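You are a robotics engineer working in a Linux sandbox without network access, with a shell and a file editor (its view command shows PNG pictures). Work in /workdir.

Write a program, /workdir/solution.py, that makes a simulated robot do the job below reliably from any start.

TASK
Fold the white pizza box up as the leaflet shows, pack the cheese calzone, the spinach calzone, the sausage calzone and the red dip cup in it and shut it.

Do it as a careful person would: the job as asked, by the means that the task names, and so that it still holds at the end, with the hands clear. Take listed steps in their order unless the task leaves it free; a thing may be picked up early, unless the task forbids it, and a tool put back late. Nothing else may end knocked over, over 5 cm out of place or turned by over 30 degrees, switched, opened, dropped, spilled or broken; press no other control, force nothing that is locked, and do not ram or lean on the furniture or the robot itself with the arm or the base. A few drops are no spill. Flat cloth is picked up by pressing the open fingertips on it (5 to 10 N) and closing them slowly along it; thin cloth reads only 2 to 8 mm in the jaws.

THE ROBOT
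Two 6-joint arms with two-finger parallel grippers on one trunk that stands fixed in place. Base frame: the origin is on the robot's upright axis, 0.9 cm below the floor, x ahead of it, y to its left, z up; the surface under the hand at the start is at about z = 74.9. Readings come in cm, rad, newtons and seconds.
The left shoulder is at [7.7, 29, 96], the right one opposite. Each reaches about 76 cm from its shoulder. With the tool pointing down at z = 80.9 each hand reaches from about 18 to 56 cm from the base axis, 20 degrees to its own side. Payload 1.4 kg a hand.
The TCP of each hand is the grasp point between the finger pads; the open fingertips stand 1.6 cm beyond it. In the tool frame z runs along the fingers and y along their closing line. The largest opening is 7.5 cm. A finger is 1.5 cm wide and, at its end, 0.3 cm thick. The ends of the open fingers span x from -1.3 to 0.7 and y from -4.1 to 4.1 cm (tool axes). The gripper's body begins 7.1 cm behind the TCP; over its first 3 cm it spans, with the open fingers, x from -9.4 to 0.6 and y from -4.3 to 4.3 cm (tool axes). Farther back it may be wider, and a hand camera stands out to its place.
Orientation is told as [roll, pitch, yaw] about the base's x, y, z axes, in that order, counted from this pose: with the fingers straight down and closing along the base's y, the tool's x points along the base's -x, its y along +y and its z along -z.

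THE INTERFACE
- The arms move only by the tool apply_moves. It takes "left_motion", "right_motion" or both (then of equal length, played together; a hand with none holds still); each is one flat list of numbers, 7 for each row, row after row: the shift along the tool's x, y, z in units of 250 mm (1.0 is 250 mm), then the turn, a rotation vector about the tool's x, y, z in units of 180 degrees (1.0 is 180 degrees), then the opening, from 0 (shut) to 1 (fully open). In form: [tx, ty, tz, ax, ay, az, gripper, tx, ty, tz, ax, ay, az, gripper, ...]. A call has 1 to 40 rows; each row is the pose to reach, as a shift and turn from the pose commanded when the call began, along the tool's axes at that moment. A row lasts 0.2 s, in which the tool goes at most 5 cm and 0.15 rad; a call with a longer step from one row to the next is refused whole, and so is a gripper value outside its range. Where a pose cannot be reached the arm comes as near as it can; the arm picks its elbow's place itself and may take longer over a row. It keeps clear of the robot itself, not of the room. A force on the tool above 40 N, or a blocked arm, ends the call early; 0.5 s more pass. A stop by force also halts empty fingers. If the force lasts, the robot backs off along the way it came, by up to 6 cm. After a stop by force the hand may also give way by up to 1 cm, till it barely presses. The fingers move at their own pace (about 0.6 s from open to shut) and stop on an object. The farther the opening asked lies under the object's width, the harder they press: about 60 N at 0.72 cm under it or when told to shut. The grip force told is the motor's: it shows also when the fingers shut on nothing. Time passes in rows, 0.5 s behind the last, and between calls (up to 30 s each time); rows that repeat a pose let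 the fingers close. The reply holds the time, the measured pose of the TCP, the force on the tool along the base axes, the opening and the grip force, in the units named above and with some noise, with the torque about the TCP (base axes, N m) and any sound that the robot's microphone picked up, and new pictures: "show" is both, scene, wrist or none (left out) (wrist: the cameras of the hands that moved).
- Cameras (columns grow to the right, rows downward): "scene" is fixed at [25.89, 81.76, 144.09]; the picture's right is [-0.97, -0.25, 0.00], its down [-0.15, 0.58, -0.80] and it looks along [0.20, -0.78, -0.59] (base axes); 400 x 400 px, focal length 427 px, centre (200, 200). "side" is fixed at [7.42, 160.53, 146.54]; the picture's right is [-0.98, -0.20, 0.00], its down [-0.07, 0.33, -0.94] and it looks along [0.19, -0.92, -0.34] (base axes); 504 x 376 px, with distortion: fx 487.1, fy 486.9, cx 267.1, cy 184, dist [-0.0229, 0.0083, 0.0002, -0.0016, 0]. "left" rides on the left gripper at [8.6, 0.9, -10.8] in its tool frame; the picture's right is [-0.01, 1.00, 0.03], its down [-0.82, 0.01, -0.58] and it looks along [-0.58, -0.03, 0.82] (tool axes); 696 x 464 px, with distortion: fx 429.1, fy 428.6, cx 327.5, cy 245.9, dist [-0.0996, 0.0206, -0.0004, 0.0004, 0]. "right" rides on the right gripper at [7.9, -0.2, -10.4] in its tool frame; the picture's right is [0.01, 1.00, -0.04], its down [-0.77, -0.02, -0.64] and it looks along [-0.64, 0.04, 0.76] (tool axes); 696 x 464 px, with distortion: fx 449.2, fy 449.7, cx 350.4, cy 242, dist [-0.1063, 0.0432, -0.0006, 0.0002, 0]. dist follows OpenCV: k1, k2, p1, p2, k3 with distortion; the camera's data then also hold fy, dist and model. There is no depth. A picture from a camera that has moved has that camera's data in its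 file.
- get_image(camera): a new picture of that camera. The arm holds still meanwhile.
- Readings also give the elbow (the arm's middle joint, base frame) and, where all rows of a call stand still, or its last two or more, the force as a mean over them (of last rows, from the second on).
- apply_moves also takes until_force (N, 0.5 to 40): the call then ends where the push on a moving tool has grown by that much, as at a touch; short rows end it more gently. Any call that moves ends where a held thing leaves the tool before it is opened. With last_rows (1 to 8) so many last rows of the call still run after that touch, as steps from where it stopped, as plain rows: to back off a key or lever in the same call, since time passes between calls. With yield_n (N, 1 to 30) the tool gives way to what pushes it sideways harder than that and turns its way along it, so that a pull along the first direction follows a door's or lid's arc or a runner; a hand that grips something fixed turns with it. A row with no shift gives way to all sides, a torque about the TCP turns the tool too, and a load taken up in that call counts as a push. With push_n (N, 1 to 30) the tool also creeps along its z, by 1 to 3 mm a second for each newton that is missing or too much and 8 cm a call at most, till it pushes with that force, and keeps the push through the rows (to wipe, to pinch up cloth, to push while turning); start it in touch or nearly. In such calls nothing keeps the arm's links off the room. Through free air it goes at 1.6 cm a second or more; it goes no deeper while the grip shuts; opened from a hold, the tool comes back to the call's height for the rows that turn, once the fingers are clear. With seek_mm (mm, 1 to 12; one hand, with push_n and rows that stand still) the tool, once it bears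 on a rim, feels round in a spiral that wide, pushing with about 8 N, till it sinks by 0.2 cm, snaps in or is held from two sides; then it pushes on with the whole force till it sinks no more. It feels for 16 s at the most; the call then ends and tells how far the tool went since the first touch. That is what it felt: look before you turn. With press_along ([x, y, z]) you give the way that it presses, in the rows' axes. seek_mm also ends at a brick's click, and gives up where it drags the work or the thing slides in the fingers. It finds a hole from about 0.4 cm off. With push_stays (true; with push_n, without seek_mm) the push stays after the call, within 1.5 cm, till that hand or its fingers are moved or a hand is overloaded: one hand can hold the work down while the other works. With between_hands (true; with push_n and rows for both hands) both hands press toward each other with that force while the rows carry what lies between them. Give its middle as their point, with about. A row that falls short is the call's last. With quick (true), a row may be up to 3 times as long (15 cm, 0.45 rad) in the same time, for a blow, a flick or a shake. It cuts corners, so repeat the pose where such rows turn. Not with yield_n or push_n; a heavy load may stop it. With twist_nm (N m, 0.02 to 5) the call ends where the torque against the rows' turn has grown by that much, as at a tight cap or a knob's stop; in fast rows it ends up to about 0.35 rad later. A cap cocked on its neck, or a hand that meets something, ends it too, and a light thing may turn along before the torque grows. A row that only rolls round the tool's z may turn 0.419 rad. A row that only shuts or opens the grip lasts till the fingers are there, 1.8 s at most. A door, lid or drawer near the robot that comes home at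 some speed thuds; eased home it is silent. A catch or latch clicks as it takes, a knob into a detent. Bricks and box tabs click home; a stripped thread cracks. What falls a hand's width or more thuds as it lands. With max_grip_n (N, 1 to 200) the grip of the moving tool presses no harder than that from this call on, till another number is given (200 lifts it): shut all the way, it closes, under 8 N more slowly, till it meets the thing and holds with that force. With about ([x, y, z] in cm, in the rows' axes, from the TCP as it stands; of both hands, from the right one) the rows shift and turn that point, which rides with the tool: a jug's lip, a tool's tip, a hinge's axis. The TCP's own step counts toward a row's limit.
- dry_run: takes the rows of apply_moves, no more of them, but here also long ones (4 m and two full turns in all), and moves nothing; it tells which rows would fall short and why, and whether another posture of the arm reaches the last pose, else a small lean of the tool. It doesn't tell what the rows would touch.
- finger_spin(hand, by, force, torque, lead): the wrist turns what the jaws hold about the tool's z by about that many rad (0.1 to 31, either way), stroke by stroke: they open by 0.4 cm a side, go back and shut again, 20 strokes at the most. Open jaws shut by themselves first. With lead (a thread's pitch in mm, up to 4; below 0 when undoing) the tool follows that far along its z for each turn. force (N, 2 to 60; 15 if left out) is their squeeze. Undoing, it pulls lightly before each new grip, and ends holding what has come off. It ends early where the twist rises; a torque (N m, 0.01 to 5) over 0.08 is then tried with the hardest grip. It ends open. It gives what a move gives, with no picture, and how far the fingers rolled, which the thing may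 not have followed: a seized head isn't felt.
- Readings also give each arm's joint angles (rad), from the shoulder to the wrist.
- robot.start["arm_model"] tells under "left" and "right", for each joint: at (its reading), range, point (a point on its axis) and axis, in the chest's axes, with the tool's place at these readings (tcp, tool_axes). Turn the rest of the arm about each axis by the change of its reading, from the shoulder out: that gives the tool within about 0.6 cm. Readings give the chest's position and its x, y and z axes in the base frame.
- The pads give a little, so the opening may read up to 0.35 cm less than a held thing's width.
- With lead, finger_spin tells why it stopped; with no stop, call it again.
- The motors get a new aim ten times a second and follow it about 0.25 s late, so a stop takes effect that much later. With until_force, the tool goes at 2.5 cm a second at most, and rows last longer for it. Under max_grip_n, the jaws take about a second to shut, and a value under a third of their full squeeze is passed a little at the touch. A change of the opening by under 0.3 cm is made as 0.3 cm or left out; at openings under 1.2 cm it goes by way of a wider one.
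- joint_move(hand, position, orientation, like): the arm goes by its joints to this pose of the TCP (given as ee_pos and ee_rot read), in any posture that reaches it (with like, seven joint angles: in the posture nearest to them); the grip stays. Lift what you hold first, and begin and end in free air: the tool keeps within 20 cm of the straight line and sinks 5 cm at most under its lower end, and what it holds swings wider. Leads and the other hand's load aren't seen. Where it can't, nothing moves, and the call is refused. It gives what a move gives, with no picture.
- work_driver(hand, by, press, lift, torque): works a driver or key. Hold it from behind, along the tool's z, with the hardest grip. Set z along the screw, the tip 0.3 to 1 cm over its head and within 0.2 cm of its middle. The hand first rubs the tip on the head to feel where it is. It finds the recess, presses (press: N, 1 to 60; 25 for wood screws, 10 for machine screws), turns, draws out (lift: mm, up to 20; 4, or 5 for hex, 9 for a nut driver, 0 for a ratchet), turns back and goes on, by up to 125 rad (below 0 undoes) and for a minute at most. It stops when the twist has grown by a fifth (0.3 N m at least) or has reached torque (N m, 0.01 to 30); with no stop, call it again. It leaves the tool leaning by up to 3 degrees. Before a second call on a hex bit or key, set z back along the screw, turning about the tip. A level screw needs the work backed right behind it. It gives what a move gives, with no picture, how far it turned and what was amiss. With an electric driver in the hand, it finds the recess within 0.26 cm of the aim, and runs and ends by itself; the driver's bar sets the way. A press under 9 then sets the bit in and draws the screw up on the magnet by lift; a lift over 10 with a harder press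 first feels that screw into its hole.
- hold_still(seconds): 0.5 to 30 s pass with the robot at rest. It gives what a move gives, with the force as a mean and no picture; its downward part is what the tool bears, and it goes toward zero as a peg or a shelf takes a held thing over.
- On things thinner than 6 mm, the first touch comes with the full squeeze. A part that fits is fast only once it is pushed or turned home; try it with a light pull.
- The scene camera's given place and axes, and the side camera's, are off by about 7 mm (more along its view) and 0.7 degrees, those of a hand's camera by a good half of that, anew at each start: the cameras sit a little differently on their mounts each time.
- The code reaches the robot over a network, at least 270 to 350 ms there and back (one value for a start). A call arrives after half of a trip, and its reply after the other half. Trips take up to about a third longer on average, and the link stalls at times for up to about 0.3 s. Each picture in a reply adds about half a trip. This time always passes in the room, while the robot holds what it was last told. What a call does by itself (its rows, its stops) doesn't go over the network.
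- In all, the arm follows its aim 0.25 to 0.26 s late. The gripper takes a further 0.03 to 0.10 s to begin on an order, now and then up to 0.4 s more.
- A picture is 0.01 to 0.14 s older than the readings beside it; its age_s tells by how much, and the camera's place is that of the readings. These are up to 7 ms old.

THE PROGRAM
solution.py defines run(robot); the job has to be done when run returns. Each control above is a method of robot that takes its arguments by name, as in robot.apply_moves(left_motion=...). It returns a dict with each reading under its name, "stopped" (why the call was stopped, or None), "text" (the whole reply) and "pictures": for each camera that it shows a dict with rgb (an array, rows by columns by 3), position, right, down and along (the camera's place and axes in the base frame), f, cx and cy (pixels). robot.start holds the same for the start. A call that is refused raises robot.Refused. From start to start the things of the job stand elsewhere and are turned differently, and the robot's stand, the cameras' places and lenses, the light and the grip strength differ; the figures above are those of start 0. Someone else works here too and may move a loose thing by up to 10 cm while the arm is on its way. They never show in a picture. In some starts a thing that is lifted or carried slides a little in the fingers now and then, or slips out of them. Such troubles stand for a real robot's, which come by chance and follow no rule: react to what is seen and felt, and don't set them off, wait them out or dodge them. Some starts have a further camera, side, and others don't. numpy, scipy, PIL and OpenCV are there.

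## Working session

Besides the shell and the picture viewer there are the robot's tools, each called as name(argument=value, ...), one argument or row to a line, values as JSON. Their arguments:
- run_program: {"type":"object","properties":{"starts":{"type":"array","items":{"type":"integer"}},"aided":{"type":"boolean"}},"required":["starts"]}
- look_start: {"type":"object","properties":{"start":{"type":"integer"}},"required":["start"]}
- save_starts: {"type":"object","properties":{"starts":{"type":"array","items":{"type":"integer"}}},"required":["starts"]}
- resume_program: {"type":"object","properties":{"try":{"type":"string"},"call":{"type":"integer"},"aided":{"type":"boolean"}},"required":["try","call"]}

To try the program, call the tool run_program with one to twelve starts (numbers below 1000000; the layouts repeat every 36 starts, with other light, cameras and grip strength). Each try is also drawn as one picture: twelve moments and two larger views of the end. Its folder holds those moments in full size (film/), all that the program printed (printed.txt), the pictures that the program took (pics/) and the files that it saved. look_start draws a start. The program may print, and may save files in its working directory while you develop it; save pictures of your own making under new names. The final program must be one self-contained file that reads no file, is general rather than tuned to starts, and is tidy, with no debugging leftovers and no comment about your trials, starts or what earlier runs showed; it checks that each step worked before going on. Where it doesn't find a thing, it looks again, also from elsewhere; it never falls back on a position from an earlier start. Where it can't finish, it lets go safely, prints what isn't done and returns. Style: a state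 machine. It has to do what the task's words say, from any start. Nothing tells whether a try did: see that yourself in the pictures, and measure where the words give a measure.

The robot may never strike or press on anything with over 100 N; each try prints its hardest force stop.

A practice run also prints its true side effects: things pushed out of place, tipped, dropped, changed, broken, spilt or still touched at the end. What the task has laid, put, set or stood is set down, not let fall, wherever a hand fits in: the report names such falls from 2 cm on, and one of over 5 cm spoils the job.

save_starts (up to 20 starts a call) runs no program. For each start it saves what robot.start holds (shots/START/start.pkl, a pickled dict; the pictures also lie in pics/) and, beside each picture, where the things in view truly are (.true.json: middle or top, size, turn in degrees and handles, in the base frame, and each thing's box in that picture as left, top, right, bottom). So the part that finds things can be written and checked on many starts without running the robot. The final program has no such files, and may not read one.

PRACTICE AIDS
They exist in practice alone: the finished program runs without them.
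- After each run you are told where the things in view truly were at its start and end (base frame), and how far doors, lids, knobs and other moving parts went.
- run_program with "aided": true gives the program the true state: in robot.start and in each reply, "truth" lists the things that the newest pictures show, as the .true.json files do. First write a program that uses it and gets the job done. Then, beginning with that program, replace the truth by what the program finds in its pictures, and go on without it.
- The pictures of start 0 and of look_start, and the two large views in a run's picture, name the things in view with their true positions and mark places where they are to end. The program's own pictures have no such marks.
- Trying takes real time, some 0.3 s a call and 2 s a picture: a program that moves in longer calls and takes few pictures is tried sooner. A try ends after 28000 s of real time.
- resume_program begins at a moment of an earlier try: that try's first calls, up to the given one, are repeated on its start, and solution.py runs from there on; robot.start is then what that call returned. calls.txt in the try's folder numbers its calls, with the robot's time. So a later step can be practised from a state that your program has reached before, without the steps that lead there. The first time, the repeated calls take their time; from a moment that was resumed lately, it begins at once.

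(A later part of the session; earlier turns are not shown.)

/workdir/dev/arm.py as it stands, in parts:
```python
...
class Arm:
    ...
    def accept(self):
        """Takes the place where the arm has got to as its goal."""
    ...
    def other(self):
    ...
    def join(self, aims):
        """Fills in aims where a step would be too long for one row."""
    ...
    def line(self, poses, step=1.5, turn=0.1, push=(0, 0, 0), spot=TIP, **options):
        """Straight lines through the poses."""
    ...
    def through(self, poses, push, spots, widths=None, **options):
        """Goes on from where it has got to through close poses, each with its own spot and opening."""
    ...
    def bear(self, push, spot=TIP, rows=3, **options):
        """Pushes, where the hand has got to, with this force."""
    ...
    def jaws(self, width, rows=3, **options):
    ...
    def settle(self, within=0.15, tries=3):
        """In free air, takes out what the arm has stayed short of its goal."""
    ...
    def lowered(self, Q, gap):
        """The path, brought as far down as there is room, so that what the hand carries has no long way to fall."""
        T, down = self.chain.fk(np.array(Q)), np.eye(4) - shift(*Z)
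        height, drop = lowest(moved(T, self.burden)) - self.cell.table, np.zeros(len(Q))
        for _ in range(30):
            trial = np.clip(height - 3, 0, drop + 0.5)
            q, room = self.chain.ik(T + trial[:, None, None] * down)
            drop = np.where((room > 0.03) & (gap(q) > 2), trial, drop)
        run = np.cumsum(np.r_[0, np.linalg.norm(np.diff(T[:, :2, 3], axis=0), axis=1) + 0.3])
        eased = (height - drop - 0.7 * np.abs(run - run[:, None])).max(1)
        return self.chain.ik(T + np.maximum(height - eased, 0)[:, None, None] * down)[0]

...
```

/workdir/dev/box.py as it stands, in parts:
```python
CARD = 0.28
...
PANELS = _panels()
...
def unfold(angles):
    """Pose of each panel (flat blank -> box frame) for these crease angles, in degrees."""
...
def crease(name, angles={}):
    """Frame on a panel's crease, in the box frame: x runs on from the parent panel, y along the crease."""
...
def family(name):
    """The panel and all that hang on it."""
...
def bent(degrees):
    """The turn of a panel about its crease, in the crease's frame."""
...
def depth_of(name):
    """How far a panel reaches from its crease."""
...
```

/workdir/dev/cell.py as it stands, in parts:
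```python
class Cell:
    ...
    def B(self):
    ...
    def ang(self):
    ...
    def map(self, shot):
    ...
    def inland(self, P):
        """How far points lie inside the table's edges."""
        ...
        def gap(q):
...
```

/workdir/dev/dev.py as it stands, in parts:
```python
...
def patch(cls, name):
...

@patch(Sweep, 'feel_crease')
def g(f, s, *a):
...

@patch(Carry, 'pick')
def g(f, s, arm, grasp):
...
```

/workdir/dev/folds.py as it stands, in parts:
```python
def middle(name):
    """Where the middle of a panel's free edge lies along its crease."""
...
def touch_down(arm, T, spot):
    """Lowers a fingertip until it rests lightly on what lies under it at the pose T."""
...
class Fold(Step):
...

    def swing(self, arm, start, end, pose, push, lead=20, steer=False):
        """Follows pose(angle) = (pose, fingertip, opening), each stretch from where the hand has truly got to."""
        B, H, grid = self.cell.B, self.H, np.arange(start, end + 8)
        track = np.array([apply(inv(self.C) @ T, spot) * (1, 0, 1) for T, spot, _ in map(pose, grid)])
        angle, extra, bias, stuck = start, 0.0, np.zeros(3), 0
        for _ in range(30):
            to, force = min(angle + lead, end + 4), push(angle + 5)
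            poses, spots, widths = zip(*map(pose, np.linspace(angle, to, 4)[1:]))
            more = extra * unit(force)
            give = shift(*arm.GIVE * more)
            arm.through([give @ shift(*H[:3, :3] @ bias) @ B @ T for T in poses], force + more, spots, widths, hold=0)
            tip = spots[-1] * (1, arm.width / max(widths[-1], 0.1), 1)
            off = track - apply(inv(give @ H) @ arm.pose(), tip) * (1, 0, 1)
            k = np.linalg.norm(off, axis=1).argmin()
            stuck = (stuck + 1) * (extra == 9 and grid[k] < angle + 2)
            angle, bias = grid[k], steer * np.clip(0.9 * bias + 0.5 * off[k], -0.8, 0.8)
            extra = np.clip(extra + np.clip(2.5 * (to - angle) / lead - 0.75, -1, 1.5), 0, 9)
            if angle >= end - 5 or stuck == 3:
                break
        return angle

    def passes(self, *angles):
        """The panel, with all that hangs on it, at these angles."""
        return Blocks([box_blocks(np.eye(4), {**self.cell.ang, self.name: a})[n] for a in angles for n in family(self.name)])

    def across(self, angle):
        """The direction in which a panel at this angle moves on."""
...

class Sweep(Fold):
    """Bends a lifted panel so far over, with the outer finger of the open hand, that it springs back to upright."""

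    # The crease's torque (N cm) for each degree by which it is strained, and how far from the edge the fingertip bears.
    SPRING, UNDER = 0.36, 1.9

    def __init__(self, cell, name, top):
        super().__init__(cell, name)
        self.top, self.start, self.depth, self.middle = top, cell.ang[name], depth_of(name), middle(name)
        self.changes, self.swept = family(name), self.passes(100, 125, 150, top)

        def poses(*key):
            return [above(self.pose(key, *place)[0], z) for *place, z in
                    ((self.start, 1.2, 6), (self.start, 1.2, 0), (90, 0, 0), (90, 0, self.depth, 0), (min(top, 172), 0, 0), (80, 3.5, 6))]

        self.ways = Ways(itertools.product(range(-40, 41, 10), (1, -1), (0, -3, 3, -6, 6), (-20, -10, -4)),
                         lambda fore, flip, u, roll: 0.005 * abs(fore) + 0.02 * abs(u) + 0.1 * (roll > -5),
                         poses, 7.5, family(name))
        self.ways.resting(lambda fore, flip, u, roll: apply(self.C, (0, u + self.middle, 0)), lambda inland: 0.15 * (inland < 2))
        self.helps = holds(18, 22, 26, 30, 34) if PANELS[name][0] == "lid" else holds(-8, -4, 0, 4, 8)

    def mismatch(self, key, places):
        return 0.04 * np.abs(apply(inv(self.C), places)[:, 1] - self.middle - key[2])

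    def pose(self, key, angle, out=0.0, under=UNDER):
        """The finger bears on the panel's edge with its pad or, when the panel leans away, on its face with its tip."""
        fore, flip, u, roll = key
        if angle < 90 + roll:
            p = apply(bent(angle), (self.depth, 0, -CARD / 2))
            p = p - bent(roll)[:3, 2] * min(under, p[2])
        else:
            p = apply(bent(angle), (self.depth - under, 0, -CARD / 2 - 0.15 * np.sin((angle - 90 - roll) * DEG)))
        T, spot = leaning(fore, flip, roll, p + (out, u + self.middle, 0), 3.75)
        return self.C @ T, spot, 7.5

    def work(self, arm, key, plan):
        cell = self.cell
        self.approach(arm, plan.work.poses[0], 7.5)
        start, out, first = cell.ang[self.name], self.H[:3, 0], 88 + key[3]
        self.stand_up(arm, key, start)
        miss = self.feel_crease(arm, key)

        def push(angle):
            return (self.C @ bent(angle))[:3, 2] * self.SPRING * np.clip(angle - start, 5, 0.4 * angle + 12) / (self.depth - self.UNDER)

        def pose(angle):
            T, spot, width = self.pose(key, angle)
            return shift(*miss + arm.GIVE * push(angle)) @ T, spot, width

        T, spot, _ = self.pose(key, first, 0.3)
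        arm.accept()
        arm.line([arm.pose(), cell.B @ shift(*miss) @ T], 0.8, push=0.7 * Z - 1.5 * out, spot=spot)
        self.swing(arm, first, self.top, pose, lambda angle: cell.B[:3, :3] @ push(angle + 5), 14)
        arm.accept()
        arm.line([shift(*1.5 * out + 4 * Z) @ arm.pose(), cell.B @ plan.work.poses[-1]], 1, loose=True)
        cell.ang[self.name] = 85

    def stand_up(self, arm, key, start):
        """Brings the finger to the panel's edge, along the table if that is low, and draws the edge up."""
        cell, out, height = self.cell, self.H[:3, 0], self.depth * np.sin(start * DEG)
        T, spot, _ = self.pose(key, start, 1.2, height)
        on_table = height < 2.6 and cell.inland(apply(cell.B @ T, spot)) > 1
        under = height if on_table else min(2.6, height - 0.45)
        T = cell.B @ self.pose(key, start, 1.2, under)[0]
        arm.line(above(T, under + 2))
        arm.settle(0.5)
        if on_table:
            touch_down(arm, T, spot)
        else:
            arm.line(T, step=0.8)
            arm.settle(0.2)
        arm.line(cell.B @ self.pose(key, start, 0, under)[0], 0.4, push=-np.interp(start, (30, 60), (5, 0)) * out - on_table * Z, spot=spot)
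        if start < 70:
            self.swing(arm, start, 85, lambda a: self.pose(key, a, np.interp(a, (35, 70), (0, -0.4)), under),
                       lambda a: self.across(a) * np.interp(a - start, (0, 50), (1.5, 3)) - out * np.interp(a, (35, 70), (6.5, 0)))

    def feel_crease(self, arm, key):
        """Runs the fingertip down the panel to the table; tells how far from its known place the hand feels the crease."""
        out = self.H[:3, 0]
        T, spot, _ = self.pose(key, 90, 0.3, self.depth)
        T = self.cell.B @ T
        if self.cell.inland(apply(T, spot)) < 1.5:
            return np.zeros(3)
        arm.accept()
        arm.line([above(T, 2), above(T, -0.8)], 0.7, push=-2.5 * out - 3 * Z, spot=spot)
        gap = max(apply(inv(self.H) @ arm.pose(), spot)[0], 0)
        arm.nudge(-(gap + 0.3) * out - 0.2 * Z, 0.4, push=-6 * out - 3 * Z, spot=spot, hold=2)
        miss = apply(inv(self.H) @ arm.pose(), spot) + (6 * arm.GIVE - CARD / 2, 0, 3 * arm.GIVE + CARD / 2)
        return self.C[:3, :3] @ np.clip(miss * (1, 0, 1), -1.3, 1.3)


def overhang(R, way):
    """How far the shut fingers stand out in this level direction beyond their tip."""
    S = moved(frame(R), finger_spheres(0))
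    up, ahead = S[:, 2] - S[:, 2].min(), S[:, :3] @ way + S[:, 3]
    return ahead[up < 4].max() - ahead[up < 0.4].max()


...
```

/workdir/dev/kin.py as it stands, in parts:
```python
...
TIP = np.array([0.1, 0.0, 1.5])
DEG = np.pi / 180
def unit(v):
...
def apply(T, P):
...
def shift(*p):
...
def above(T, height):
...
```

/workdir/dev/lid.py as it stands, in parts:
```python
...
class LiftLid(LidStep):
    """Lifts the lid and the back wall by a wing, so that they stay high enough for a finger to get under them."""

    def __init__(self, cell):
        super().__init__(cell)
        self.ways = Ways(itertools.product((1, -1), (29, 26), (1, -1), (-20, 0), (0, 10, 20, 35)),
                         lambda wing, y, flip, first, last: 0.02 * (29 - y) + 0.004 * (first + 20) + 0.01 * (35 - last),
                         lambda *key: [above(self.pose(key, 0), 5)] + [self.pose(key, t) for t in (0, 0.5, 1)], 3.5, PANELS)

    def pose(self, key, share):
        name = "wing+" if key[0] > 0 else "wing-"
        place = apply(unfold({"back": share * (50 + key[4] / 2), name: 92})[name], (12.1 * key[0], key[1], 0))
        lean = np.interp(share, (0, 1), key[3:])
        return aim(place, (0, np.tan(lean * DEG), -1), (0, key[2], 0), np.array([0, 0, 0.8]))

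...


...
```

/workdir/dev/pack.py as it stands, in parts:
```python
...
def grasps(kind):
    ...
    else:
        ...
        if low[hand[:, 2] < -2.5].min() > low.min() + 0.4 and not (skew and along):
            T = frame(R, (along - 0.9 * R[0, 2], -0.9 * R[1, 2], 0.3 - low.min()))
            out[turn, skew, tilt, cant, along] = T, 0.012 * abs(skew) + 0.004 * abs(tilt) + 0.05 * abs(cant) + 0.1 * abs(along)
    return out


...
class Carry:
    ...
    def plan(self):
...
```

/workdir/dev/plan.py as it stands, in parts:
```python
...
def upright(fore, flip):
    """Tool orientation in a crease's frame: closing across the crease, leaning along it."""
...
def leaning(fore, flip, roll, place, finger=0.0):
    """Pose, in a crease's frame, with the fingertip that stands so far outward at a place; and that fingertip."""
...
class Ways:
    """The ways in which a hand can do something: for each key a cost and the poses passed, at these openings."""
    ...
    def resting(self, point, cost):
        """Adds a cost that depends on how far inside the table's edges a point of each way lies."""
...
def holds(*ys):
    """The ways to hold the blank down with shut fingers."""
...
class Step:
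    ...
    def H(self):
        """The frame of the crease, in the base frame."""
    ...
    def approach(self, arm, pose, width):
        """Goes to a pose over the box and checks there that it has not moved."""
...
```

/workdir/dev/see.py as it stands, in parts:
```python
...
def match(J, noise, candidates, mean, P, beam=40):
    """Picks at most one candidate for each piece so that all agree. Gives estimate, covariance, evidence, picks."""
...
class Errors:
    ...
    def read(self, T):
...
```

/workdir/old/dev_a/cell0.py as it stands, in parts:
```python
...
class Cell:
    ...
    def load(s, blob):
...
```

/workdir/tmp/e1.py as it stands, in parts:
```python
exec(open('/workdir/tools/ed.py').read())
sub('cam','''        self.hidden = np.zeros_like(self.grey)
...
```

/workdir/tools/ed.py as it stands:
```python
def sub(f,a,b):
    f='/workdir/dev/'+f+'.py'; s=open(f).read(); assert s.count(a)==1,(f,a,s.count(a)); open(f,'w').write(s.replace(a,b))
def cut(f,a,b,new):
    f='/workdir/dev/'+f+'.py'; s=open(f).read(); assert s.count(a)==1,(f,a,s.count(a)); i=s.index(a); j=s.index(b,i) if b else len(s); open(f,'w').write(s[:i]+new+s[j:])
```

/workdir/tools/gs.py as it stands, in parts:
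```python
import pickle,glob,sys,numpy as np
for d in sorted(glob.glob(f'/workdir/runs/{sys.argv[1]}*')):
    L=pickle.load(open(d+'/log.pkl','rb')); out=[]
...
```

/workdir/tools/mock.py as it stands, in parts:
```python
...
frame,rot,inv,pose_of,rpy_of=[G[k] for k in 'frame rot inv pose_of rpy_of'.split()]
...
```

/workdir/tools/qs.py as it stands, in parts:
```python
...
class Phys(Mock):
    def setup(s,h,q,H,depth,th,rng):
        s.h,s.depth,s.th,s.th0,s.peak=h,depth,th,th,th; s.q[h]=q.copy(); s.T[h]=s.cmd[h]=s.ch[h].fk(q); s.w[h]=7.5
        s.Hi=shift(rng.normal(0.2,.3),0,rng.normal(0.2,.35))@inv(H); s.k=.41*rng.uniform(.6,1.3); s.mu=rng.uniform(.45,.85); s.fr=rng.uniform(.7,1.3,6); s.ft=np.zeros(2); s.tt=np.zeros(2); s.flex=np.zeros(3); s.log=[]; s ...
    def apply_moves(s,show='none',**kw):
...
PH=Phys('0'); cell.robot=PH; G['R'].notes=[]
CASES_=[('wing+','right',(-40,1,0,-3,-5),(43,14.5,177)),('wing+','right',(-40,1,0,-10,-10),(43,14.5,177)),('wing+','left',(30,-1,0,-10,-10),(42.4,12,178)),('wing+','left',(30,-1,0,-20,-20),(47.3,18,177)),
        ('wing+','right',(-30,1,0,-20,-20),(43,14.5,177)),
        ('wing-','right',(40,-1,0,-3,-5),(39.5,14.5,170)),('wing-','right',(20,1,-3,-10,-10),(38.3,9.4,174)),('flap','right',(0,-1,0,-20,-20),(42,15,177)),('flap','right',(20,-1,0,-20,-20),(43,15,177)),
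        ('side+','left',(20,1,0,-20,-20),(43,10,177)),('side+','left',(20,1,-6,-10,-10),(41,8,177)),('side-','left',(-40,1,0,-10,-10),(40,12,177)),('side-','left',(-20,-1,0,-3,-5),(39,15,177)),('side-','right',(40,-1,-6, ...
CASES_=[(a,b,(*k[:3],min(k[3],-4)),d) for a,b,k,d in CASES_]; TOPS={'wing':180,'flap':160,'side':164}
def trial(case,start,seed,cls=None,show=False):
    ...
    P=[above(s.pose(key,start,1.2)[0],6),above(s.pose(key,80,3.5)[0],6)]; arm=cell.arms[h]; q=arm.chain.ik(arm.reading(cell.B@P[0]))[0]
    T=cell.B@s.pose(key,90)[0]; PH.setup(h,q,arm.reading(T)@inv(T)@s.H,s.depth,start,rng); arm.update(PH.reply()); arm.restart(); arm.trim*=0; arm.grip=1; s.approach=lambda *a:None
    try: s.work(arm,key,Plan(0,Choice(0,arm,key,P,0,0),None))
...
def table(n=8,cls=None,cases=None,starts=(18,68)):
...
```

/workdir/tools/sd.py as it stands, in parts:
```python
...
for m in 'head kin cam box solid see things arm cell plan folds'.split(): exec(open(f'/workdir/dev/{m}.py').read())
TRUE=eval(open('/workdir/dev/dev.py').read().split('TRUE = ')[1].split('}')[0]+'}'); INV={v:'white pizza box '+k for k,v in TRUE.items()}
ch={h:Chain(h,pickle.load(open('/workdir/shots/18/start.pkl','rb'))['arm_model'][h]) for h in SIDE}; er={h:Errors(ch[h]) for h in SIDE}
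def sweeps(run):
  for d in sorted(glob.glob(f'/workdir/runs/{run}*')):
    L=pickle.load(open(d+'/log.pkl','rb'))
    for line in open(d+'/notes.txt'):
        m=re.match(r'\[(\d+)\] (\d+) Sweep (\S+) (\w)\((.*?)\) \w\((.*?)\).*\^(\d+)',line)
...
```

```bash
cd /workdir && export OMP_NUM_THREADS=1; cp -r dev old/dev_088; cat > tmp/e.py <<'E'
exec(open('/workdir/tools/ed.py').read())
cut('folds','    def swing(self','    def passes(self','''    def swing(self, arm, start, end, pose, push, lead=20, steer=False):
        """Follows pose(angle) = (pose, fingertip, opening), each stretch from where the hand has truly got to."""
        box, grid = self.cell.box, np.arange(start, end + 8)
        track = np.array([apply(inv(self.C) @ T, spot) * (1, 0, 1) for T, spot, _ in map(pose, grid)])
        angle, extra, bias, stuck = start, 0.0, np.zeros(3), 0
        for _ in range(30):
            to, force, held = min(angle + lead, end + 4), push(angle + 5), arm.other.pose()
            poses, spots, widths = zip(*map(pose, np.linspace(angle, to, 4)[1:]))
            more = extra * unit(force)
            give = shift(*arm.GIVE * more)
            arm.through([give @ shift(*self.H[:3, :3] @ bias) @ box.B @ T for T in poses], force + more, spots, widths, hold=0)
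            # Where the box slides, it takes the fingers along that hold it down.
            box.B = shift(*(apply(arm.other.pose(), TIP) - apply(held, TIP)) * (1, 1, 0)) @ box.B
            tip = spots[-1] * (1, arm.width / max(widths[-1], 0.1), 1)
            off = track - apply(inv(give @ self.H) @ arm.pose(), tip) * (1, 0, 1)
            k = np.linalg.norm(off, axis=1).argmin()
            stuck = (stuck + 1) * (extra == 9 and grid[k] < angle + 2)
            angle, bias = grid[k], steer * np.clip(0.9 * bias + 0.5 * off[k], -0.8, 0.8)
            extra = np.clip(extra + np.clip(2.5 * (to - angle) / lead - 0.75, -1, 1.5), 0, 9)
            if angle >= end - 5 or stuck == 3:
                break
        return angle

''')
cut('folds','class Sweep(Fold):','def overhang(','''class Sweep(Fold):
    """Bends a lifted panel so far over, with the outer finger of the open hand, that it springs back to upright."""

    # The crease's torque (N cm) for each degree by which it is strained.
    SPRING = 0.36

    def __init__(self, cell, name, top):
        super().__init__(cell, name)
        self.top, self.start, self.depth, self.middle = top, cell.ang[name], depth_of(name), middle(name)
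        self.changes, self.swept = family(name), self.passes(100, 125, 150, 170)

        def poses(*key):
            return [above(self.pose(key, angle, out)[0], z) for angle, out, z in
                    ((self.start, 1.2, 6), (self.start, 1.2, 0), (90, 0, 0), (top + 5, 0, 0), (80, 3.5, 6))]

        self.ways = Ways(itertools.product(range(-40, 41, 10), (1, -1), (0, -3, 3, -6, 6), (-20, -10, -4)),
                         lambda fore, flip, u, roll: 0.005 * abs(fore) + 0.02 * abs(u) + 0.1 * (roll > -5),
                         poses, 7.5, family(name))
        self.ways.resting(lambda fore, flip, u, roll: apply(self.C, (0, u + self.middle, 0)), lambda inland: 0.15 * (inland < 2))
        self.helps = holds(18, 22, 26, 30, 34) if PANELS[name][0] == "lid" else holds(-8, -4, 0, 4, 8)

    def mismatch(self, key, places):
        return 0.04 * np.abs(apply(inv(self.C), places)[:, 1] - self.middle - key[2])

    def pose(self, key, angle, out=0.0, under=2.2):
        """The finger bears on the panel's edge with its pad or, when the panel leans away, on its face with its tip."""
        fore, flip, u, roll = key
        if angle < 90 + roll:
            p = apply(bent(angle), (self.depth, 0, -CARD / 2))
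            p = p - bent(roll)[:3, 2] * min(under, p[2])
        else:
            p = apply(bent(angle), (self.depth - under, 0, -CARD / 2 - 0.15 * np.sin((angle - 90 - roll) * DEG)))
        T, spot = leaning(fore, flip, roll, p + (out, u + self.middle, 0), 3.75)
        return self.C @ T, spot, 7.5

    def work(self, arm, key, plan):
        cell = self.cell
        self.approach(arm, plan.work.poses[0], 7.5)
        start, out = cell.ang[self.name], self.H[:3, 0]
        under = self.meet_edge(arm, key, start)
        arm.other.bear(5 * out - 20 * Z)
        if start < 70:
            self.swing(arm, start, 80, lambda a: self.pose(key, a, np.interp(a, (35, 70), (0, -0.4)), under),
                       lambda a: self.across(a) * np.interp(a - start, (0, 50), (1.5, 3)) - out * np.interp(a, (35, 70), (6.5, 0)))
        self.bend_over(arm, key, start)
        arm.accept()
        arm.line([shift(*1.5 * out + 4 * Z) @ arm.pose(), cell.B @ plan.work.poses[-1]], 1, loose=True)
        cell.ang[self.name] = 0.6 * self.top

    def meet_edge(self, arm, key, start):
        """Brings the finger to the panel's edge, along the table if that is low; tells how far its tip is under it."""
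        cell, out, height = self.cell, self.H[:3, 0], self.depth * np.sin(start * DEG)
        T, spot, _ = self.pose(key, start, 1.2, height)
        on_table = height < 2.6 and cell.inland(apply(cell.B @ T, spot)) > 1
        under = height if on_table else min(2.6, height - 0.45)
        T = cell.B @ self.pose(key, start, 1.2, under)[0]
        arm.line(above(T, under + 2))
        arm.settle(0.5)
        if on_table:
            touch_down(arm, T, spot)
        else:
            arm.line(T, step=0.8)
            arm.settle(0.2)
        T, force = cell.B @ self.pose(key, start, 0, under)[0], np.interp(start, (30, 60), (5, 0))
        arm.line(T, 0.4, push=-force * out - on_table * Z, spot=spot)
        if start < 30:
            # A low panel does not give way, so the touch tells where its crease is.
            miss = (apply(arm.pose(), spot) - apply(T, spot)) @ (self.H @ bent(key[3]))[:3, 0] + force * arm.GIVE
            self.C = self.C @ shift(np.clip(miss, -0.7, 0.9), 0, 0)
        return under

    def bend_over(self, arm, key, start):
        """The fingertip keeps its height till the panel leans well away, or it would slide down into the crease."""
        def under(angle):
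            return np.interp(angle, (90, 125), (2.15, 1.65))

        def push(angle):
            strain = np.clip(angle - start, 5, 0.4 * angle + 12)
            return (self.C @ bent(angle))[:3, 2] * self.SPRING * strain / (self.depth - under(angle))

        def pose(angle):
            T, spot, width = self.pose(key, angle, 0, under(angle))
            return shift(*arm.GIVE * push(angle)) @ T, spot, width

        self.swing(arm, 70, self.top, pose, lambda angle: self.cell.B[:3, :3] @ push(angle), 14, True)
        # The crease sets while it is held.
        arm.jaws(7.5, 12, loose=True)


''')
cut('dev',"@patch(Sweep, 'feel_crease')","@patch(Carry, 'pick')","""@patch(Sweep, 'meet_edge')
def g(f, s, *a):
    C = s.C; r = f(s, *a); R.notes.append(f'm{(inv(C) @ s.C)[0, 3]:.1f}'); return r


""")
sub('pack','0.05 * abs(cant) + 0.1 * abs(along)','0.17 * abs(cant) + 0.2 * abs(along)')
sub('pack','-0.9 * R[1, 2], 0.3 - low.min()))','-0.9 * R[1, 2], 0.3 * (not cant) - low.min()))')
sub('arm','(gap(q) > 2), trial','(gap(q) > 2.9), trial')
sub('arm','drop - 0.7 * np.abs','drop - 0.5 * np.abs')
E
python3 tmp/e.py; sed -i "s/TOPS={'wing':180,'flap':160,'side':164}/TOPS={'wing':158,'flap':120,'side':146}/; s/s.approach=lambda \*a:None/s.approach=lambda *a:None; arm.__dict__.pop('bear',0); arm.other.bear=lambda *a:None/; s/rng.normal(0.2,.3),0,rng.normal(0.2,.35)/rng.normal(0,.35),0,rng.normal(0.05,.25)/; s/rng.uniform(.45,.85)/rng.uniform(.55,.85)/" tools/qs.py; cat tools/mc.py | head -20; cat > tmp/a.py <<'E'
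exec(open('/workdir/tools/qs.py').read())
table(6,starts=(18,46))
E
./mk x3; time python3 tmp/a.py
```

```text
"""exec this: job(n) gives a mocked Job after its survey; all names of solution.py are imported"""
import sys; sys.argv=sys.argv[:1]+['a','b']; __name__='x'
exec(open('/workdir/tools/mock.py').read())
globals().update({k:v for k,v in G.items() if k not in('start','truth') and not k.startswith('__')})
def job(n):
    global LAY; LAY=n%36; G['STOP']='SIDES'; G['run'](Mock(str(n))); return G['J']
wing+ r -40 1 0 -4 | 149 149 150 162 166 167 | 132 139 148 156 161 163 | calls 16 F16
wing+ r -40 1 0 -10 | 148 150 152 163 163 166 | 137 145 155 160 162 170 | calls 18 F17
wing+ l 30 -1 0 -10 | 145 148 154 156 164 172 | 133 139 145 146 152 167 | calls 17 F32
wing+ l 30 -1 0 -20 | 150 157 161 162 171 172 | 130 130 135 148 160 165 | calls 21 F34
wing+ r -30 1 0 -20 | 150 154 159 161 161 166 | 104 147 148 157 160 166 | calls 20 F34
wing- r 40 -1 0 -4 | 147 149 151 156 158 167 | 106 152 154 154 158 161 | calls 16 F19
wing- r 20 1 -3 -10 | 144 150 151 154 163 164 | 100 143 149 158 158 159 | calls 17 F34
flap r 0 -1 0 -20 | 113 122 126 127 128 129 | 101 112 118 121 130 135 | calls 17 F35
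flap r 20 -1 0 -20 | 111 119 121 123 125 130 | 99 116 117 122 128 135 | calls 18 F35
side+ l 20 1 0 -20 | 141 146 148 148 152 155 | 136 139 144 148 149 149 | calls 18 F35
side+ l 20 1 -6 -10 | 139 143 143 143 144 147 | 135 137 140 144 147 148 | calls 16 F11
side- l -40 1 0 -10 | 138 140 143 145 147 148 | 126 140 146 146 147 147 | calls 16 F34
side- l -20 -1 0 -4 | 138 142 144 145 151 151 | 127 140 144 147 148 149 | calls 14 F32
side- r 40 -1 -6 -10 | 138 142 143 146 147 150 | 124 140 146 146 146 147 | calls 16 F34
ok [0.976 0.762]
real	1m4.654s
user	1m48.748s
sys	0m0.096s
```

```bash
cd /workdir && export OMP_NUM_THREADS=1; cat > tmp/a.py <<'E'
exec(open('/workdir/tools/qs.py').read())
for c,a in ((4,46),(4,18)):
  for i in range(6):
    r=trial(CASES_[c],a,i)
    if r[0]<110 or (a==18 and r[2]>30): print(r,f'k{PH.k:.2f} mu{PH.mu:.2f} give{PH.give:.3f}',G['R'].notes[-2:]); print(' | '.join(PH.log)); break
E
python3 tmp/a.py
```

```text
(np.float64(103.5964429433341), 26, np.float64(13.19138167452217)) k0.52 mu0.64 give0.047 ['sw77/0', 'sw114/0']
46 x3.9 z5.5 r6.8 N0 t0,-0 | 46 x3.9 z0.9 r4.0 N0 t0,-0 | 53 x2.0 z1.3 r2.4 N1 t1,0 | 69 x0.9 z1.9 r2.1 N4 t-0,-0 | 71 x0.9 z1.9 r2.1 N3 t-0,-1 | 71 x0.9 z1.9 r2.1 N4 t0,-1 | 71 x0.9 z1.9 r2.1 N5 t0,-1 | 71 x0.9 z1.9 r2.1 N5 t0,-1 | 71 x0.9 z1.9 r2.1 N6 t0,-1 | 70 x0.9 z1.9 r2.1 N6 t1,-1 | 72 x0.8 z1.9 r2.1 N6 t0,-1 | 70 x0.9 z2.0 r2.2 N5 t-3,-1 | 74 x0.8 z2.1 r2.2 N7 t-3,-2 | 78 x0.6 z2.1 r2.2 N8 t-4,-2 | 82 x0.4 z2.1 r2.2 N9 t-3,-2 | 86 x0.3 z2.1 r2.2 N10 t-3,-2 | 88 x0.2 z2.1 r2.2 N10 t-3,-2 | 92 x0.0 z2.2 r2.2 N11 t-3,-3 | 94 x-0.1 z2.1 r2.1 N12 t-3,-3 | 98 x-0.2 z2.1 r2.1 N12 t-3,-3 | 102 x-0.4 z2.1 r2.1 N13 t-4,-3 | 103 x-0.4 z2.1 r2.1 N13 t-2,-3 | 104 x-0.4 z2.1 r2.1 N13 t-2,-3 | 103 x-0.4 z2.1 r2.1 N13 t-2,-3 | 103 x-0.4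 z2.1 r2.1 N13 t-2,-3 | 50 x4.5 z8.2 r9.3 N0 t0,0
```

```bash
cd /workdir && export OMP_NUM_THREADS=1; python3 - <<'E'
exec(open('/workdir/tools/ed.py').read())
sub('folds','(2.15, 1.65)','(1.85, 1.5)')
sub('folds','SPRING = 0.36','SPRING = 0.4')
sub('folds','min(2.6, height - 0.45)','min(2.1, height - 0.45)')
E
./mk x3; cat > tmp/a.py <<'E'
exec(open('/workdir/tools/qs.py').read())
table(8,starts=(18,46),cases=CASES_[:10])
E
python3 tmp/a.py
```

```text
wing+ r -40 1 0 -4 | 149 151 151 157 162 165 166 168 | 141 149 152 155 155 157 162 164 | calls 15 F14
wing+ r -40 1 0 -10 | 149 150 152 158 159 166 166 168 | 144 148 152 154 158 163 164 168 | calls 16 F15
wing+ l 30 -1 0 -10 | 149 151 151 156 162 163 172 172 | 143 144 151 151 156 157 157 165 | calls 16 F14
wing+ l 30 -1 0 -20 | 147 160 160 161 162 166 170 171 | 143 149 156 157 158 163 163 169 | calls 19 F34
wing+ r -30 1 0 -20 | 153 159 161 162 163 164 164 167 | 143 147 152 156 156 158 160 164 | calls 19 F34
wing- r 40 -1 0 -4 | 149 151 155 159 162 165 166 166 | 114 122 150 155 156 157 163 164 | calls 15 F17
wing- r 20 1 -3 -10 | 145 150 151 157 161 163 163 168 | 113 122 151 153 154 158 159 163 | calls 17 F33
flap r 0 -1 0 -20 | 114 123 127 128 129 130 131 133 | 93 101 113 114 120 125 125 130 | calls 16 F34
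flap r 20 -1 0 -20 | 114 119 122 127 129 129 129 129 | 92 105 114 116 123 125 127 133 | calls 16 F35
side+ l 20 1 0 -20 | 141 145 146 147 147 150 155 157 | 134 139 141 142 144 145 148 148 | calls 16 F34
ok [0.988 0.825]
```

```bash
cd /workdir && export OMP_NUM_THREADS=1; cat > tools/tk.py <<'E'
"""python3 tools/tk.py RUN: lid slope / flap angle along ShutLid"""
import pickle,glob,sys,re,numpy as np
for d in sorted(glob.glob(f'/workdir/runs/{sys.argv[1]}*')):
    L=pickle.load(open(d+'/log.pkl','rb'))
    for line in [l for l in open(d+'/notes.txt') if 'ShutLid' in l][:int(sys.argv[2]) if len(sys.argv)>2 else 1]:
        m=re.match(r'\[(\d+)\] (\d+) ShutLid lid (\S+ \S+)',line); out=[]; on=0; b0=None
        for e in L:
            if not int(m[2])<e['n']<=int(m[1]): continue
            T={t['name'].replace('white pizza box',''):t for t in e['out'].get('truth',[])}; tg=e['tag'].split('<')
            if ' lid' not in T or ' back wall' not in T or 'view' in tg or 'park' in tg: continue
            a=T[' lid']['now']+T[' back wall']['now']; on=on or a>135; b0=b0 if b0 is not None else np.array(T['']['centre'])
            if on and ('follow' in tg or 'tuck' in tg or 'bear' in tg): out.append(f"{'F' if 'follow' in tg else 'B' if 'bear' in tg else 't'}{a:.0f}/{T[' back wall']['now']:.0f}/{T.get(' lid flap',{}).get('now',-1):.0f}"); mv=np.linalg.norm(np.array(T['']['centre'])-b0)
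        print(d.split('start')[-1],m[3],' '.join(out),f'mv{mv:.1f}' if out else '')
E
python3 tools/tk.py 088; python3 tools/tk.py 085
```

```text
1 r(0,-1,0,11.5) l(0,1) F152/90/92 F149/84/92 mv0.4
13 r(30,-1,0,11.5) l(0,1) F146/90/84 F181/88/86 mv0.5
2 r(30,-1,0,11.5) l(-10,1) F152/90/92 F167/90/92 F151/84/92 mv1.0
21 r(20,-1,0,11.5) l(0,1) F153/90/92 F167/90/92 F149/84/92 mv0.4
27 l(-30,1,0,10) r(10,-1) F145/90/92 F160/90/92 t161/90/121 F161/89/121 t162/88/122 F168/87/134 t170/87/132 F171/87/131 t179/88/92 F179/88/92 F182/90/91 F182/90/91 B182/91/92 F148/84/91 mv0.4
31 r(30,-1,0,10) l(-20,1) F150/90/83 F167/90/83 t167/87/84 F168/87/106 t170/87/107 F174/87/110 t177/87/100 F182/88/89 t182/88/89 F182/88/89 F182/90/92 F182/90/92 B182/90/92 F177/87/90 mv1.3
6 r(20,-1,-4,13) l(-10,1)  
8 r(30,-1,0,11.5) l(-10,1) F148/90/93 F150/84/93 mv0.5
9 r(30,-1,0,11.5) l(-10,1) F148/90/83 F166/90/83 t167/87/82 F167/87/83 t167/87/83 F136/79/76 mv1.2
0 r(30,-1,0,11.5) l(-20,1) F145/90/77 F182/90/89 F182/90/89 B182/90/89 F182/88/86 mv0.5
1 r(20,-1,0,10) l(-10,1) t143/91/67 F160/90/62 F160/90/60 F162/90/50 B178/90/-29 F132/76/-6 mv2.1
3 r(30,-1,0,11.5) l(-10,1) F147/90/72 F182/88/86 mv1.4
31 r(0,-1,0,11.5) l(-10,1)  
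35 r(0,-1,-4,11.5) l(-10,1)  
6 r(30,-1,0,11.5) l(-10,1)  
8 r(30,-1,0,11.5) l(0,1)  
```

```bash
cd /workdir && export OMP_NUM_THREADS=1; grep -h ShutLid runs/088_start9/notes.txt runs/088_start31/notes.txt runs/085_start1/notes.txt runs/088_start27/notes.txt| cut -c1-60; cat tools/lg.py | head -30
```

```text
[780] 742 ShutLid lid r(30,-1,0,11.5) l(-10,1) v0.83 ^81 bac
[800] 780 ShutLid lid r(30,-1,-4,10) l(-10,1) v0.65 ^57 back
[827] 809 ShutLid lid r(10,-1,4,13) l(-20,1) v0.85 ^58 back=
[830] 827 ShutLid lid r(0,-1,0,11.5) l(-20,1) v0.78 ^49 back
[720] 683 ShutLid lid r(30,-1,0,10) l(-20,1) v0.79 ^94 back=
[625] 590 ShutLid lid r(20,-1,0,10) l(-10,1) v0.83 ^88 back=
[659] 625 ShutLid lid r(30,-1,0,11.5) l(0,1) v0.77 ^58 back=
[710] 679 ShutLid lid r(0,-1,-4,13) l(-10,1) v0.87 ^78 back=
[688] 653 ShutLid lid l(-30,1,0,10) r(10,-1) v0.79 ^92 back=
[717] 688 ShutLid lid l(-30,1,4,11.5) r(10,-1) v0.69 ^94 bac
[744] 717 ShutLid lid l(-20,1,4,10) r(10,-1) v0.62 ^94 back=
[772] 744 ShutLid lid l(-30,1,4,13) r(10,-1) v0.53 ^94 back=
"""python3 tools/lg.py RUN a b [panel or thing ...]: hand in the (believed at step start) box frame, true box shift"""
import pickle,glob,sys,numpy as np,zlib
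for m in 'head kin cam box solid see'.split(): exec(open(f'/workdir/dev/{m}.py').read())
TRUE=eval(open('/workdir/dev/dev.py').read().split('TRUE = ')[1].split('}')[0]+'}')
d=sorted(glob.glob(f'/workdir/runs/{sys.argv[1]}*'))[0]; L=pickle.load(open(d+'/log.pkl','rb')); tru={}; b=None
ch={h:Chain(h,pickle.load(open('/workdir/shots/18/start.pkl','rb'))['arm_model'][h]) for h in SIDE}; er={h:Errors(ch[h]) for h in SIDE}; st=None
f=lambda v,n=1:','.join(f'{x:.{n}f}' for x in v)
for e in L:
    o=e['out']
    for t in o.get('truth',[]):
        n=t['name'].replace('white pizza box ','')
        if n=='white pizza box': b=level(*t['centre'][:2],t['yaw'],t['centre'][2]); tilt=t['tilt']
        else: tru[TRUE.get(n,n.split()[0])]=t
    if st and int(sys.argv[2])<=e['n']<=int(sys.argv[3]):
        A,E,K=pickle.loads(zlib.decompress(st))[:3]
        for h in [k[:-7] for k in e['kw'] if 'motion' in k]:
            er[h].weights=E[h]; T=inv(K['B'])@er[h].true(pose_of(o[h+'_ee_pos'],o[h+'_ee_rot']))@A[h]['offset']; M=inv(b0)@b
            print(e['n'],h[0],'<'.join(e['tag'].split('<')[:2])[:18],f(apply(T,TIP)),'F',f(K['B'][:3,:3].T@o[h+'_contact_force'],0),f"w{o[h+'_grip_width']} g{o[h+'_gripper_force']:.0f}",'box',f(M[:2,3]),f'{yaw_of(M)/DEG:.0f}',f't{tilt}'*(tilt>0),
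                  *['-' if n not in tru else f"{tru[n]['now']:.0f}" if 'now' in tru[n] else f(apply(inv(b),tru[n]['centre']))+f"/{tru[n]['yaw']:.0f}/{tru[n]['tilt']}" for n in sys.argv[4:]],(o['stopped'] or '')[:70])
    if 'state' in e: st=e['state']; b0=b
```

```bash
cd /workdir && export OMP_NUM_THREADS=1; t(){ python3 tools/lg.py $1 $2 $3 back lid flap | grep -v 'view\|park' | sed -e 's/line<//; s/ w0.0 g[0-9]*//; s/ box//' | cut -c1-90; echo; }; t 088_start9 757 772; t 085_start1 604 620; t 088_start27 668 684; t 088_start31 699 715
```

```text
757 r follow -0.6,8.2,18.3 F 5,6,0 -0.4,-1.0 3  6 10 83 
758 l rise 0.5,-6.1,8.7 F -0,1,-3 -0.4,-1.0 3  6 9 83 
759 l go<work -0.8,-15.3,7.8 F -0,-1,2 -0.4,-1.0 3  89 9 83 
760 l work -0.7,-11.8,3.9 F -6,-4,-2 -0.4,-0.9 3  89 9 83 
761 r follow -0.9,0.7,11.6 F 5,7,-0 -0.4,-0.9 3  90 57 83 
762 l work -0.5,-14.6,7.3 F -0,-0,-2 -0.4,-0.9 3  90 57 83 
763 l settle<work -0.6,-14.8,7.7 F -2,0,-2 -0.4,-0.9 3  90 57 83 
764 r follow -0.9,-0.6,8.4 F 4,7,0 -0.4,-0.9 3  90 76 83 
765 l tuck -1.1,-9.6,8.4 F -5,-7,0 -0.5,-0.2 3  87 81 82 
766 r follow -0.7,0.0,8.2 F 4,10,2 -0.5,-0.1 3  87 81 83 
767 l tuck -1.3,-9.6,7.5 F -0,-5,3 -0.5,-0.0 3  87 80 83 
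768 r follow -0.7,0.1,8.0 F 5,9,9 -0.5,-0.0 3  87 80 83 
769 l tuck -1.4,-9.8,6.9 F 2,-6,6 -0.5,-0.0 3  87 80 85 
770 r follow -0.7,-0.4,8.1 F 8,12,12 -0.5,-0.0 3  87 76 90 
771 l tuck -0.6,-14.9,6.8 F 5,5,-0 -1.0,-0.9 3  87 76 88 
772 r follow -1.2,-1.2,8.1 F 5,8,10 -1.0,-0.9 3  87 76 88 

604 l go<work -0.5,-15.0,7.5 F -1,0,2 -0.2,-0.8 2  89 9 70 
605 l work -0.7,-11.6,4.0 F -4,-5,-1 -0.2,-0.6 2  89 9 70 
606 r follow -1.9,2.3,14.1 F 5,11,9 -1.2,-1.0 6  91 40 70 
607 l work -0.5,-14.8,7.3 F 0,1,-3 -1.2,-1.0 6  91 41 70 
608 l settle<work -0.5,-14.7,7.6 F 1,1,-3 -1.2,-1.0 6  91 41 70 
609 r follow -2.8,-1.3,13.7 F 4,8,8 -2.0,-4.6 7  91 42 70 
610 l tuck -0.3,-8.4,8.0 F -3,-7,-3 -2.0,-4.6 7  91 43 74 
611 r follow -2.8,-1.1,13.2 F 0,3,11 -2.0,-4.6 7  91 43 74 
612 l tuck -0.3,-8.3,7.4 F -0,-3,2 -2.0,-4.6 7  91 43 79 
613 r follow -2.8,-1.2,12.9 F 5,10,15 -2.1,-4.6 7  91 44 81 
614 l tuck -0.3,-8.3,6.5 F 1,-4,0 -2.1,-4.6 7  91 45 85 
615 r follow -2.8,-1.4,12.5 F 3,8,18 -2.1,-4.6 7  91 46 88 
616 l tuck -0.7,-14.6,6.9 F 5,3,1 -2.1,-4.6 7  91 52 67 
617 r follow -2.0,-1.0,8.3 F 3,4,7 -1.9,-4.2 6  90 69 62 
618 r follow -2.1,-1.1,8.3 F 4,5,7 -1.9,-4.2 6  90 70 60 
619 r follow -2.0,-1.1,7.9 F 1,3,10 -1.9,-4.2 7  90 72 50 
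620 r bear<work -1.8,-0.6,5.6 F -2,-2,14 -1.8,-3.5 6  90 88 -29 

668 r work 0.5,-11.6,4.0 F 5,-5,-2 0.2,-0.5 -3  89 9 92 
669 l follow 0.8,1.6,11.7 F -4,7,1 0.2,-0.5 -3  90 54 92 
670 r work 0.3,-14.5,7.2 F -1,0,-3 0.2,-0.5 -3  90 54 92 
671 r settle<work 0.2,-14.7,7.4 F 0,-0,-3 0.2,-0.5 -3  90 54 92 
672 l follow 0.7,0.5,9.1 F -5,7,0 0.2,-0.5 -3  90 70 92 
673 r tuck 0.2,-8.4,7.9 F 6,-5,-2 0.2,-0.5 -3  90 71 121 
674 l follow 0.7,0.7,9.1 F -5,8,2 0.2,-0.5 -3  89 71 121 
675 r tuck 0.2,-8.3,7.4 F -0,-2,2 0.2,-0.5 -3  88 74 122 
676 l follow 0.6,0.6,7.7 F -5,7,4 0.2,-0.5 -3  87 81 134 
677 r tuck 0.3,-8.4,6.3 F -0,-2,0 0.2,-0.4 -3  87 83 132 
678 l follow 0.6,0.6,7.2 F -5,8,5 0.2,-0.4 -3  87 84 131 
679 r tuck 0.5,-14.7,7.0 F -6,4,0 0.2,-0.3 -3  88 91 92 
680 l follow 0.2,1.2,5.9 F -5,7,1 0.2,-0.3 -3  88 92 92 
681 l follow 0.1,1.0,5.4 F -4,7,3 0.2,-0.3 -3  90 92 91 
682 l follow 0.1,1.0,5.3 F -2,4,7 0.2,-0.3 -3  90 92 91 
683 l bear<work 0.0,1.0,5.0 F -4,5,18 0.2,-0.3 -3  91 91 92 
684 l follow 0.5,3.6,13.4 F 4,-6,1 0.2,-0.3 -3  84 65 91 

699 l rise 2.2,-4.2,7.7 F -5,1,-0 -0.2,-0.8 2  5 9 83 
700 l go<work 0.1,-15.0,7.3 F -0,-1,2 -0.2,-0.8 2  89 9 83 
701 l work -0.3,-12.0,3.7 F -4,-5,-2 -0.2,-0.7 2  90 8 83 
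702 r follow -0.5,2.0,10.4 F 4,6,2 -0.2,-0.7 2  90 60 83 
703 l work -0.4,-14.8,7.5 F 1,0,-2 -0.2,-0.7 2  90 60 83 
704 r follow -0.4,1.0,7.9 F 5,7,2 -0.2,-0.7 2  90 76 83 
705 l tuck -0.8,-10.0,7.8 F -5,-7,0 -0.4,-0.2 2  87 80 84 
706 r follow -0.4,1.5,7.7 F 4,8,3 -0.4,-0.1 2  87 81 106 
707 l tuck -0.3,-9.2,6.8 F -1,-3,2 -0.3,0.1 2  87 83 107 
708 r follow -0.3,1.5,6.5 F 3,7,6 -0.3,0.1 2  87 87 110 
709 l tuck -0.1,-9.4,5.4 F -1,-3,2 -0.2,0.3 2  87 90 100 
710 r follow -0.2,1.7,5.3 F 3,6,6 -0.3,0.5 2  88 94 89 
711 l tuck -0.5,-14.8,6.9 F 5,3,0 -0.3,0.5 2  88 94 89 
712 r follow -0.2,1.7,5.3 F 5,8,3 -0.3,0.5 2  88 94 89 
713 r follow -0.2,1.4,5.2 F 5,10,7 -0.3,0.5 2  90 91 92 
714 r follow -0.1,1.3,5.2 F 1,1,14 -0.3,0.5 2  90 91 92 
715 r bear<work 0.2,1.5,4.6 F 2,1,24 -0.3,0.5 2  90 91 92 
```

```bash
cd /workdir && export OMP_NUM_THREADS=1; tail -n 14 runs/088_start9/notes.txt | cut -c1-210;  t(){ python3 tools/lg.py $1 $2 $3 back lid flap | grep -v 'view\|park' | sed -e 's/line<//; s/ w0.0 g[0-9]*//; s/ box//' | cut -c1-90; echo; }; t 088_start9 773 790; sed -n '/^def guesses/,/^$/p' dev/box.py; grep -n "^SHUT\|^LATCHED" dev/box.py
```

```text
[809]   MISREAD back=40(55) lid=34(58) flap=66(7) w+=84(94)
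[809] 800 Move s+ l(10,-1,0,1)  v0.69 ^90 s+=89(89) be+=90(94) | 36.4 8.7 177 e0.3,0.1,0
[809]   slow 29
[827]   disagrees right 22
[827]   MISREAD back=52(88) lid=49(37)
[827] 809 ShutLid lid r(10,-1,4,13) l(-20,1) v0.85 ^58 back=52(52) lid=49(49) flap=66(65) w+=84(84) w-=103(102) be+=90(95) be-=86(86) | 36.6 7.5 177 e2.1,2.6,13
[829]   disagrees left -29
[830] 827 ShutLid lid r(0,-1,0,11.5) l(-20,1) v0.78 ^49 back=52(52) lid=49(49) flap=66(65) w+=84(84) w-=103(102) be+=90(95) be-=86(86) | 36.6 7.5 177 e2.1,2.6,13
[830] FAULT SHUT the box has moved
[842]   disagrees left 6
[842]   disagrees right -29
[842]   MISREAD front=90(0) rim=81(27) inner=98(71) back=52(96) lid=49(12)
[842] RECOVER [39.3  3.9 75.4] 187 ([38.7, 10.1, 75.0], -170.0) inland 18.4 ca[42.  5.] ca[33.  3.] ca[33. 13.] cu[41. 10.]
[842] END SHUT faults 3 cpu 218
773 r follow -1.3,-1.1,8.0 F 6,9,11 -1.0,-0.9 3  87 76 87 
774 r follow -1.8,-2.1,7.9 F 4,6,16 -1.7,-1.6 4  87 77 86 
775 r bear<work -1.6,-1.9,7.4 F 3,3,23 -1.7,-1.6 4  87 77 85 
776 r follow -0.7,2.1,14.2 F -5,-6,0 -1.5,-1.5 4  79 57 76 
777 l rise -0.5,-15.0,13.9 F 0,-0,-3 -1.5,-1.5 4  79 57 76 
782 l go<approach 1.2,1.1,7.4 F 6,-1,1 0.0,0.0 0  52 50 76 
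783 l hold 1.1,1.0,3.7 F -1,0,2 0.0,0.0 0  52 50 76 
784 l press 1.2,1.0,0.1 F 1,-1,5 0.0,0.0 0  52 50 76 
785 l bear<press 1.2,0.8,-0.1 F -0,-1,17 0.0,0.0 0  52 50 76 
786 r go<approach 4.0,18.0,25.6 F 5,2,-2 0.0,0.0 0  52 50 76 
787 r get_under 4.1,18.1,18.3 F -0,-1,1 0.0,0.0 0  52 50 76 
788 r settle<get_under 3.6,17.9,19.5 F 1,-0,-3 0.0,0.0 0  52 50 76 
789 r get_under 3.3,15.1,19.6 F 4,4,-2 0.0,0.0 0  52 50 76 
790 r follow 3.5,8.6,17.6 F 4,4,-1 0.0,0.0 0  58 53 76 

def guesses(name):
    """The angles at which a crease may be found, with those of the creases that move along with it."""
    if name in family("front"):
        return [LATCHED] + [{"front": front, "rim": 0.25 * bend, "inner": 0.75 * bend}
                            for front in range(0, 60, 14) for bend in (0, 12, 30, 50, 70, 90, 110)]
    if name in SHUT:
        return [SHUT] + [{"back": back, "lid": lid} for back in (0, 6, *range(16, 90, 12))
                         for lid in range(0, back + 1, 11)]
    return [{name: angle} for angle in range(-63 * ("ear" in name), 116, 7)]

37:LATCHED = {"front": 89.5, "rim": 86, "inner": 94, "side+": 89, "side-": 89, "front ear+": 90, "front ear-": 90}
38:SHUT = {"back": 88, "lid": 90}
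```

```bash
cd /workdir && export OMP_NUM_THREADS=1; cat > tmp/a.py <<'E'
for m in 'head kin cam box solid'.split(): exec(open(f'/workdir/dev/{m}.py').read())
print(PANELS['wing+'][3].tolist(),PANELS['back ear+'][3].tolist(),PANELS['flap'][3].tolist())
o=PANELS['wing+'][3]; P=np.vstack([np.linspace(a,b,80) for a,b in zip(o,np.roll(o,1,0))]); P=np.c_[P,np.zeros(len(P))]
for back in range(30,95,10):
    s=''
    for lid in range(0,95,5):
        W=apply(unfold({'back':back,'lid':lid,'wing+':90})['wing+'],P); near=W[np.abs(W[:,1]-10.35)<0.3]
        s+='  .' if not len(near) or near[:,2].min()>5.3 else '%3.0f'%(10*(5.3-near[:,2].min()))
    print(back,s)
print('  ',''.join('%3d'%l for l in range(0,95,5)))
E
python3 tmp/a.py; t(){ python3 tools/lg.py $1 $2 $3 back lid flap wing+ "back ear+"| grep -v 'view\|park' | sed -e 's/line<//; s/ w0.0 g[0-9]*//; s/ box//' | cut -c1-90; echo; }; t 088_start9 791 797;  t 088_start9 817 825
```

```text
[[9.7, 16.7], [10.6, 16.85], [11.5, 17.35], [12.4, 18.3], [13.25, 19.6], [14.12, 21.45], [14.12, 33.9], [9.7, 35.45]] [[10.45, 10.32], [15.28, 10.32], [15.28, 14.35], [14.25, 16.3], [10.45, 16.3]] [[9.15, 36.26], [7.95, 40.72], [-7.95, 40.72], [-9.15, 36.26]]
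30   .  .  .  .  .  .  .  .  .  .  .  .  .  .  .  .  4  9 14
40   .  .  .  .  .  .  .  .  .  .  .  .  .  .  1  5  9 13 17
50   .  .  .  .  .  .  .  .  .  .  .  .  .  3  6  9 12 15 18
60   .  .  .  .  .  .  .  .  .  .  .  0  3  5  8 10 13 15 18
70   .  .  .  .  .  .  .  .  .  .  0  2  4  6  8 10 13 15 17
80   .  .  .  .  .  .  .  .  .  .  0  2  3  4  6  8 10 12 14
90   .  .  .  .  .  .  .  .  .  .  .  .  .  .  .  .  .  .  .
     0  5 10 15 20 25 30 35 40 45 50 55 60 65 70 75 80 85 90
791 l rise 2.6,-1.7,8.4 F 1,1,-2 0.0,0.0 0  58 53 76 90 88 
792 l go<work -0.6,-15.3,7.5 F -0,-1,2 0.0,0.0 0  58 53 76 90 88 
793 l work -0.6,-11.3,3.9 F -6,-3,-3 0.0,0.0 0  58 53 76 90 88 
794 r follow -0.2,5.2,13.7 F 4,12,8 -1.5,-1.3 3  67 57 76 90 88 
795 r follow 3.7,25.6,15.1 F -1,-1,2 -0.6,-0.8 -1  52 49 76 90 88 
796 r give_way 3.6,28.5,22.4 F -0,-0,-3 -0.6,-0.8 -1  52 49 76 90 88 
797 l rise -1.1,-11.8,11.2 F 1,-0,-3 -0.6,-0.7 -1  52 49 76 90 88 

817 r follow -4.5,7.7,19.9 F 5,3,-2 0.0,0.0 -0  40 53 66 84 90 
818 l rise 2.9,-3.4,8.1 F -2,2,-2 0.0,0.0 -0  40 53 66 84 90 
819 l go<work -0.6,-14.9,7.8 F -0,0,2 0.0,0.0 -0  40 53 66 84 90 
820 l work -0.8,-11.5,4.3 F -2,-1,-1 0.0,0.0 -0  40 53 66 84 90 
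821 r follow -8.6,-0.0,18.1 F 2,12,15 -3.4,-2.1 19  40 58 66 84 90 
822 r follow -4.5,25.7,14.9 F -1,-1,2 -1.9,-1.4 13  52 49 66 84 90 
823 r give_way -4.8,28.6,22.0 F -0,0,-4 -1.9,-1.4 13  52 49 66 84 90 
824 l rise -1.1,-12.4,10.6 F 0,-0,-3 -1.9,-1.4 13  52 49 66 84 90 
```

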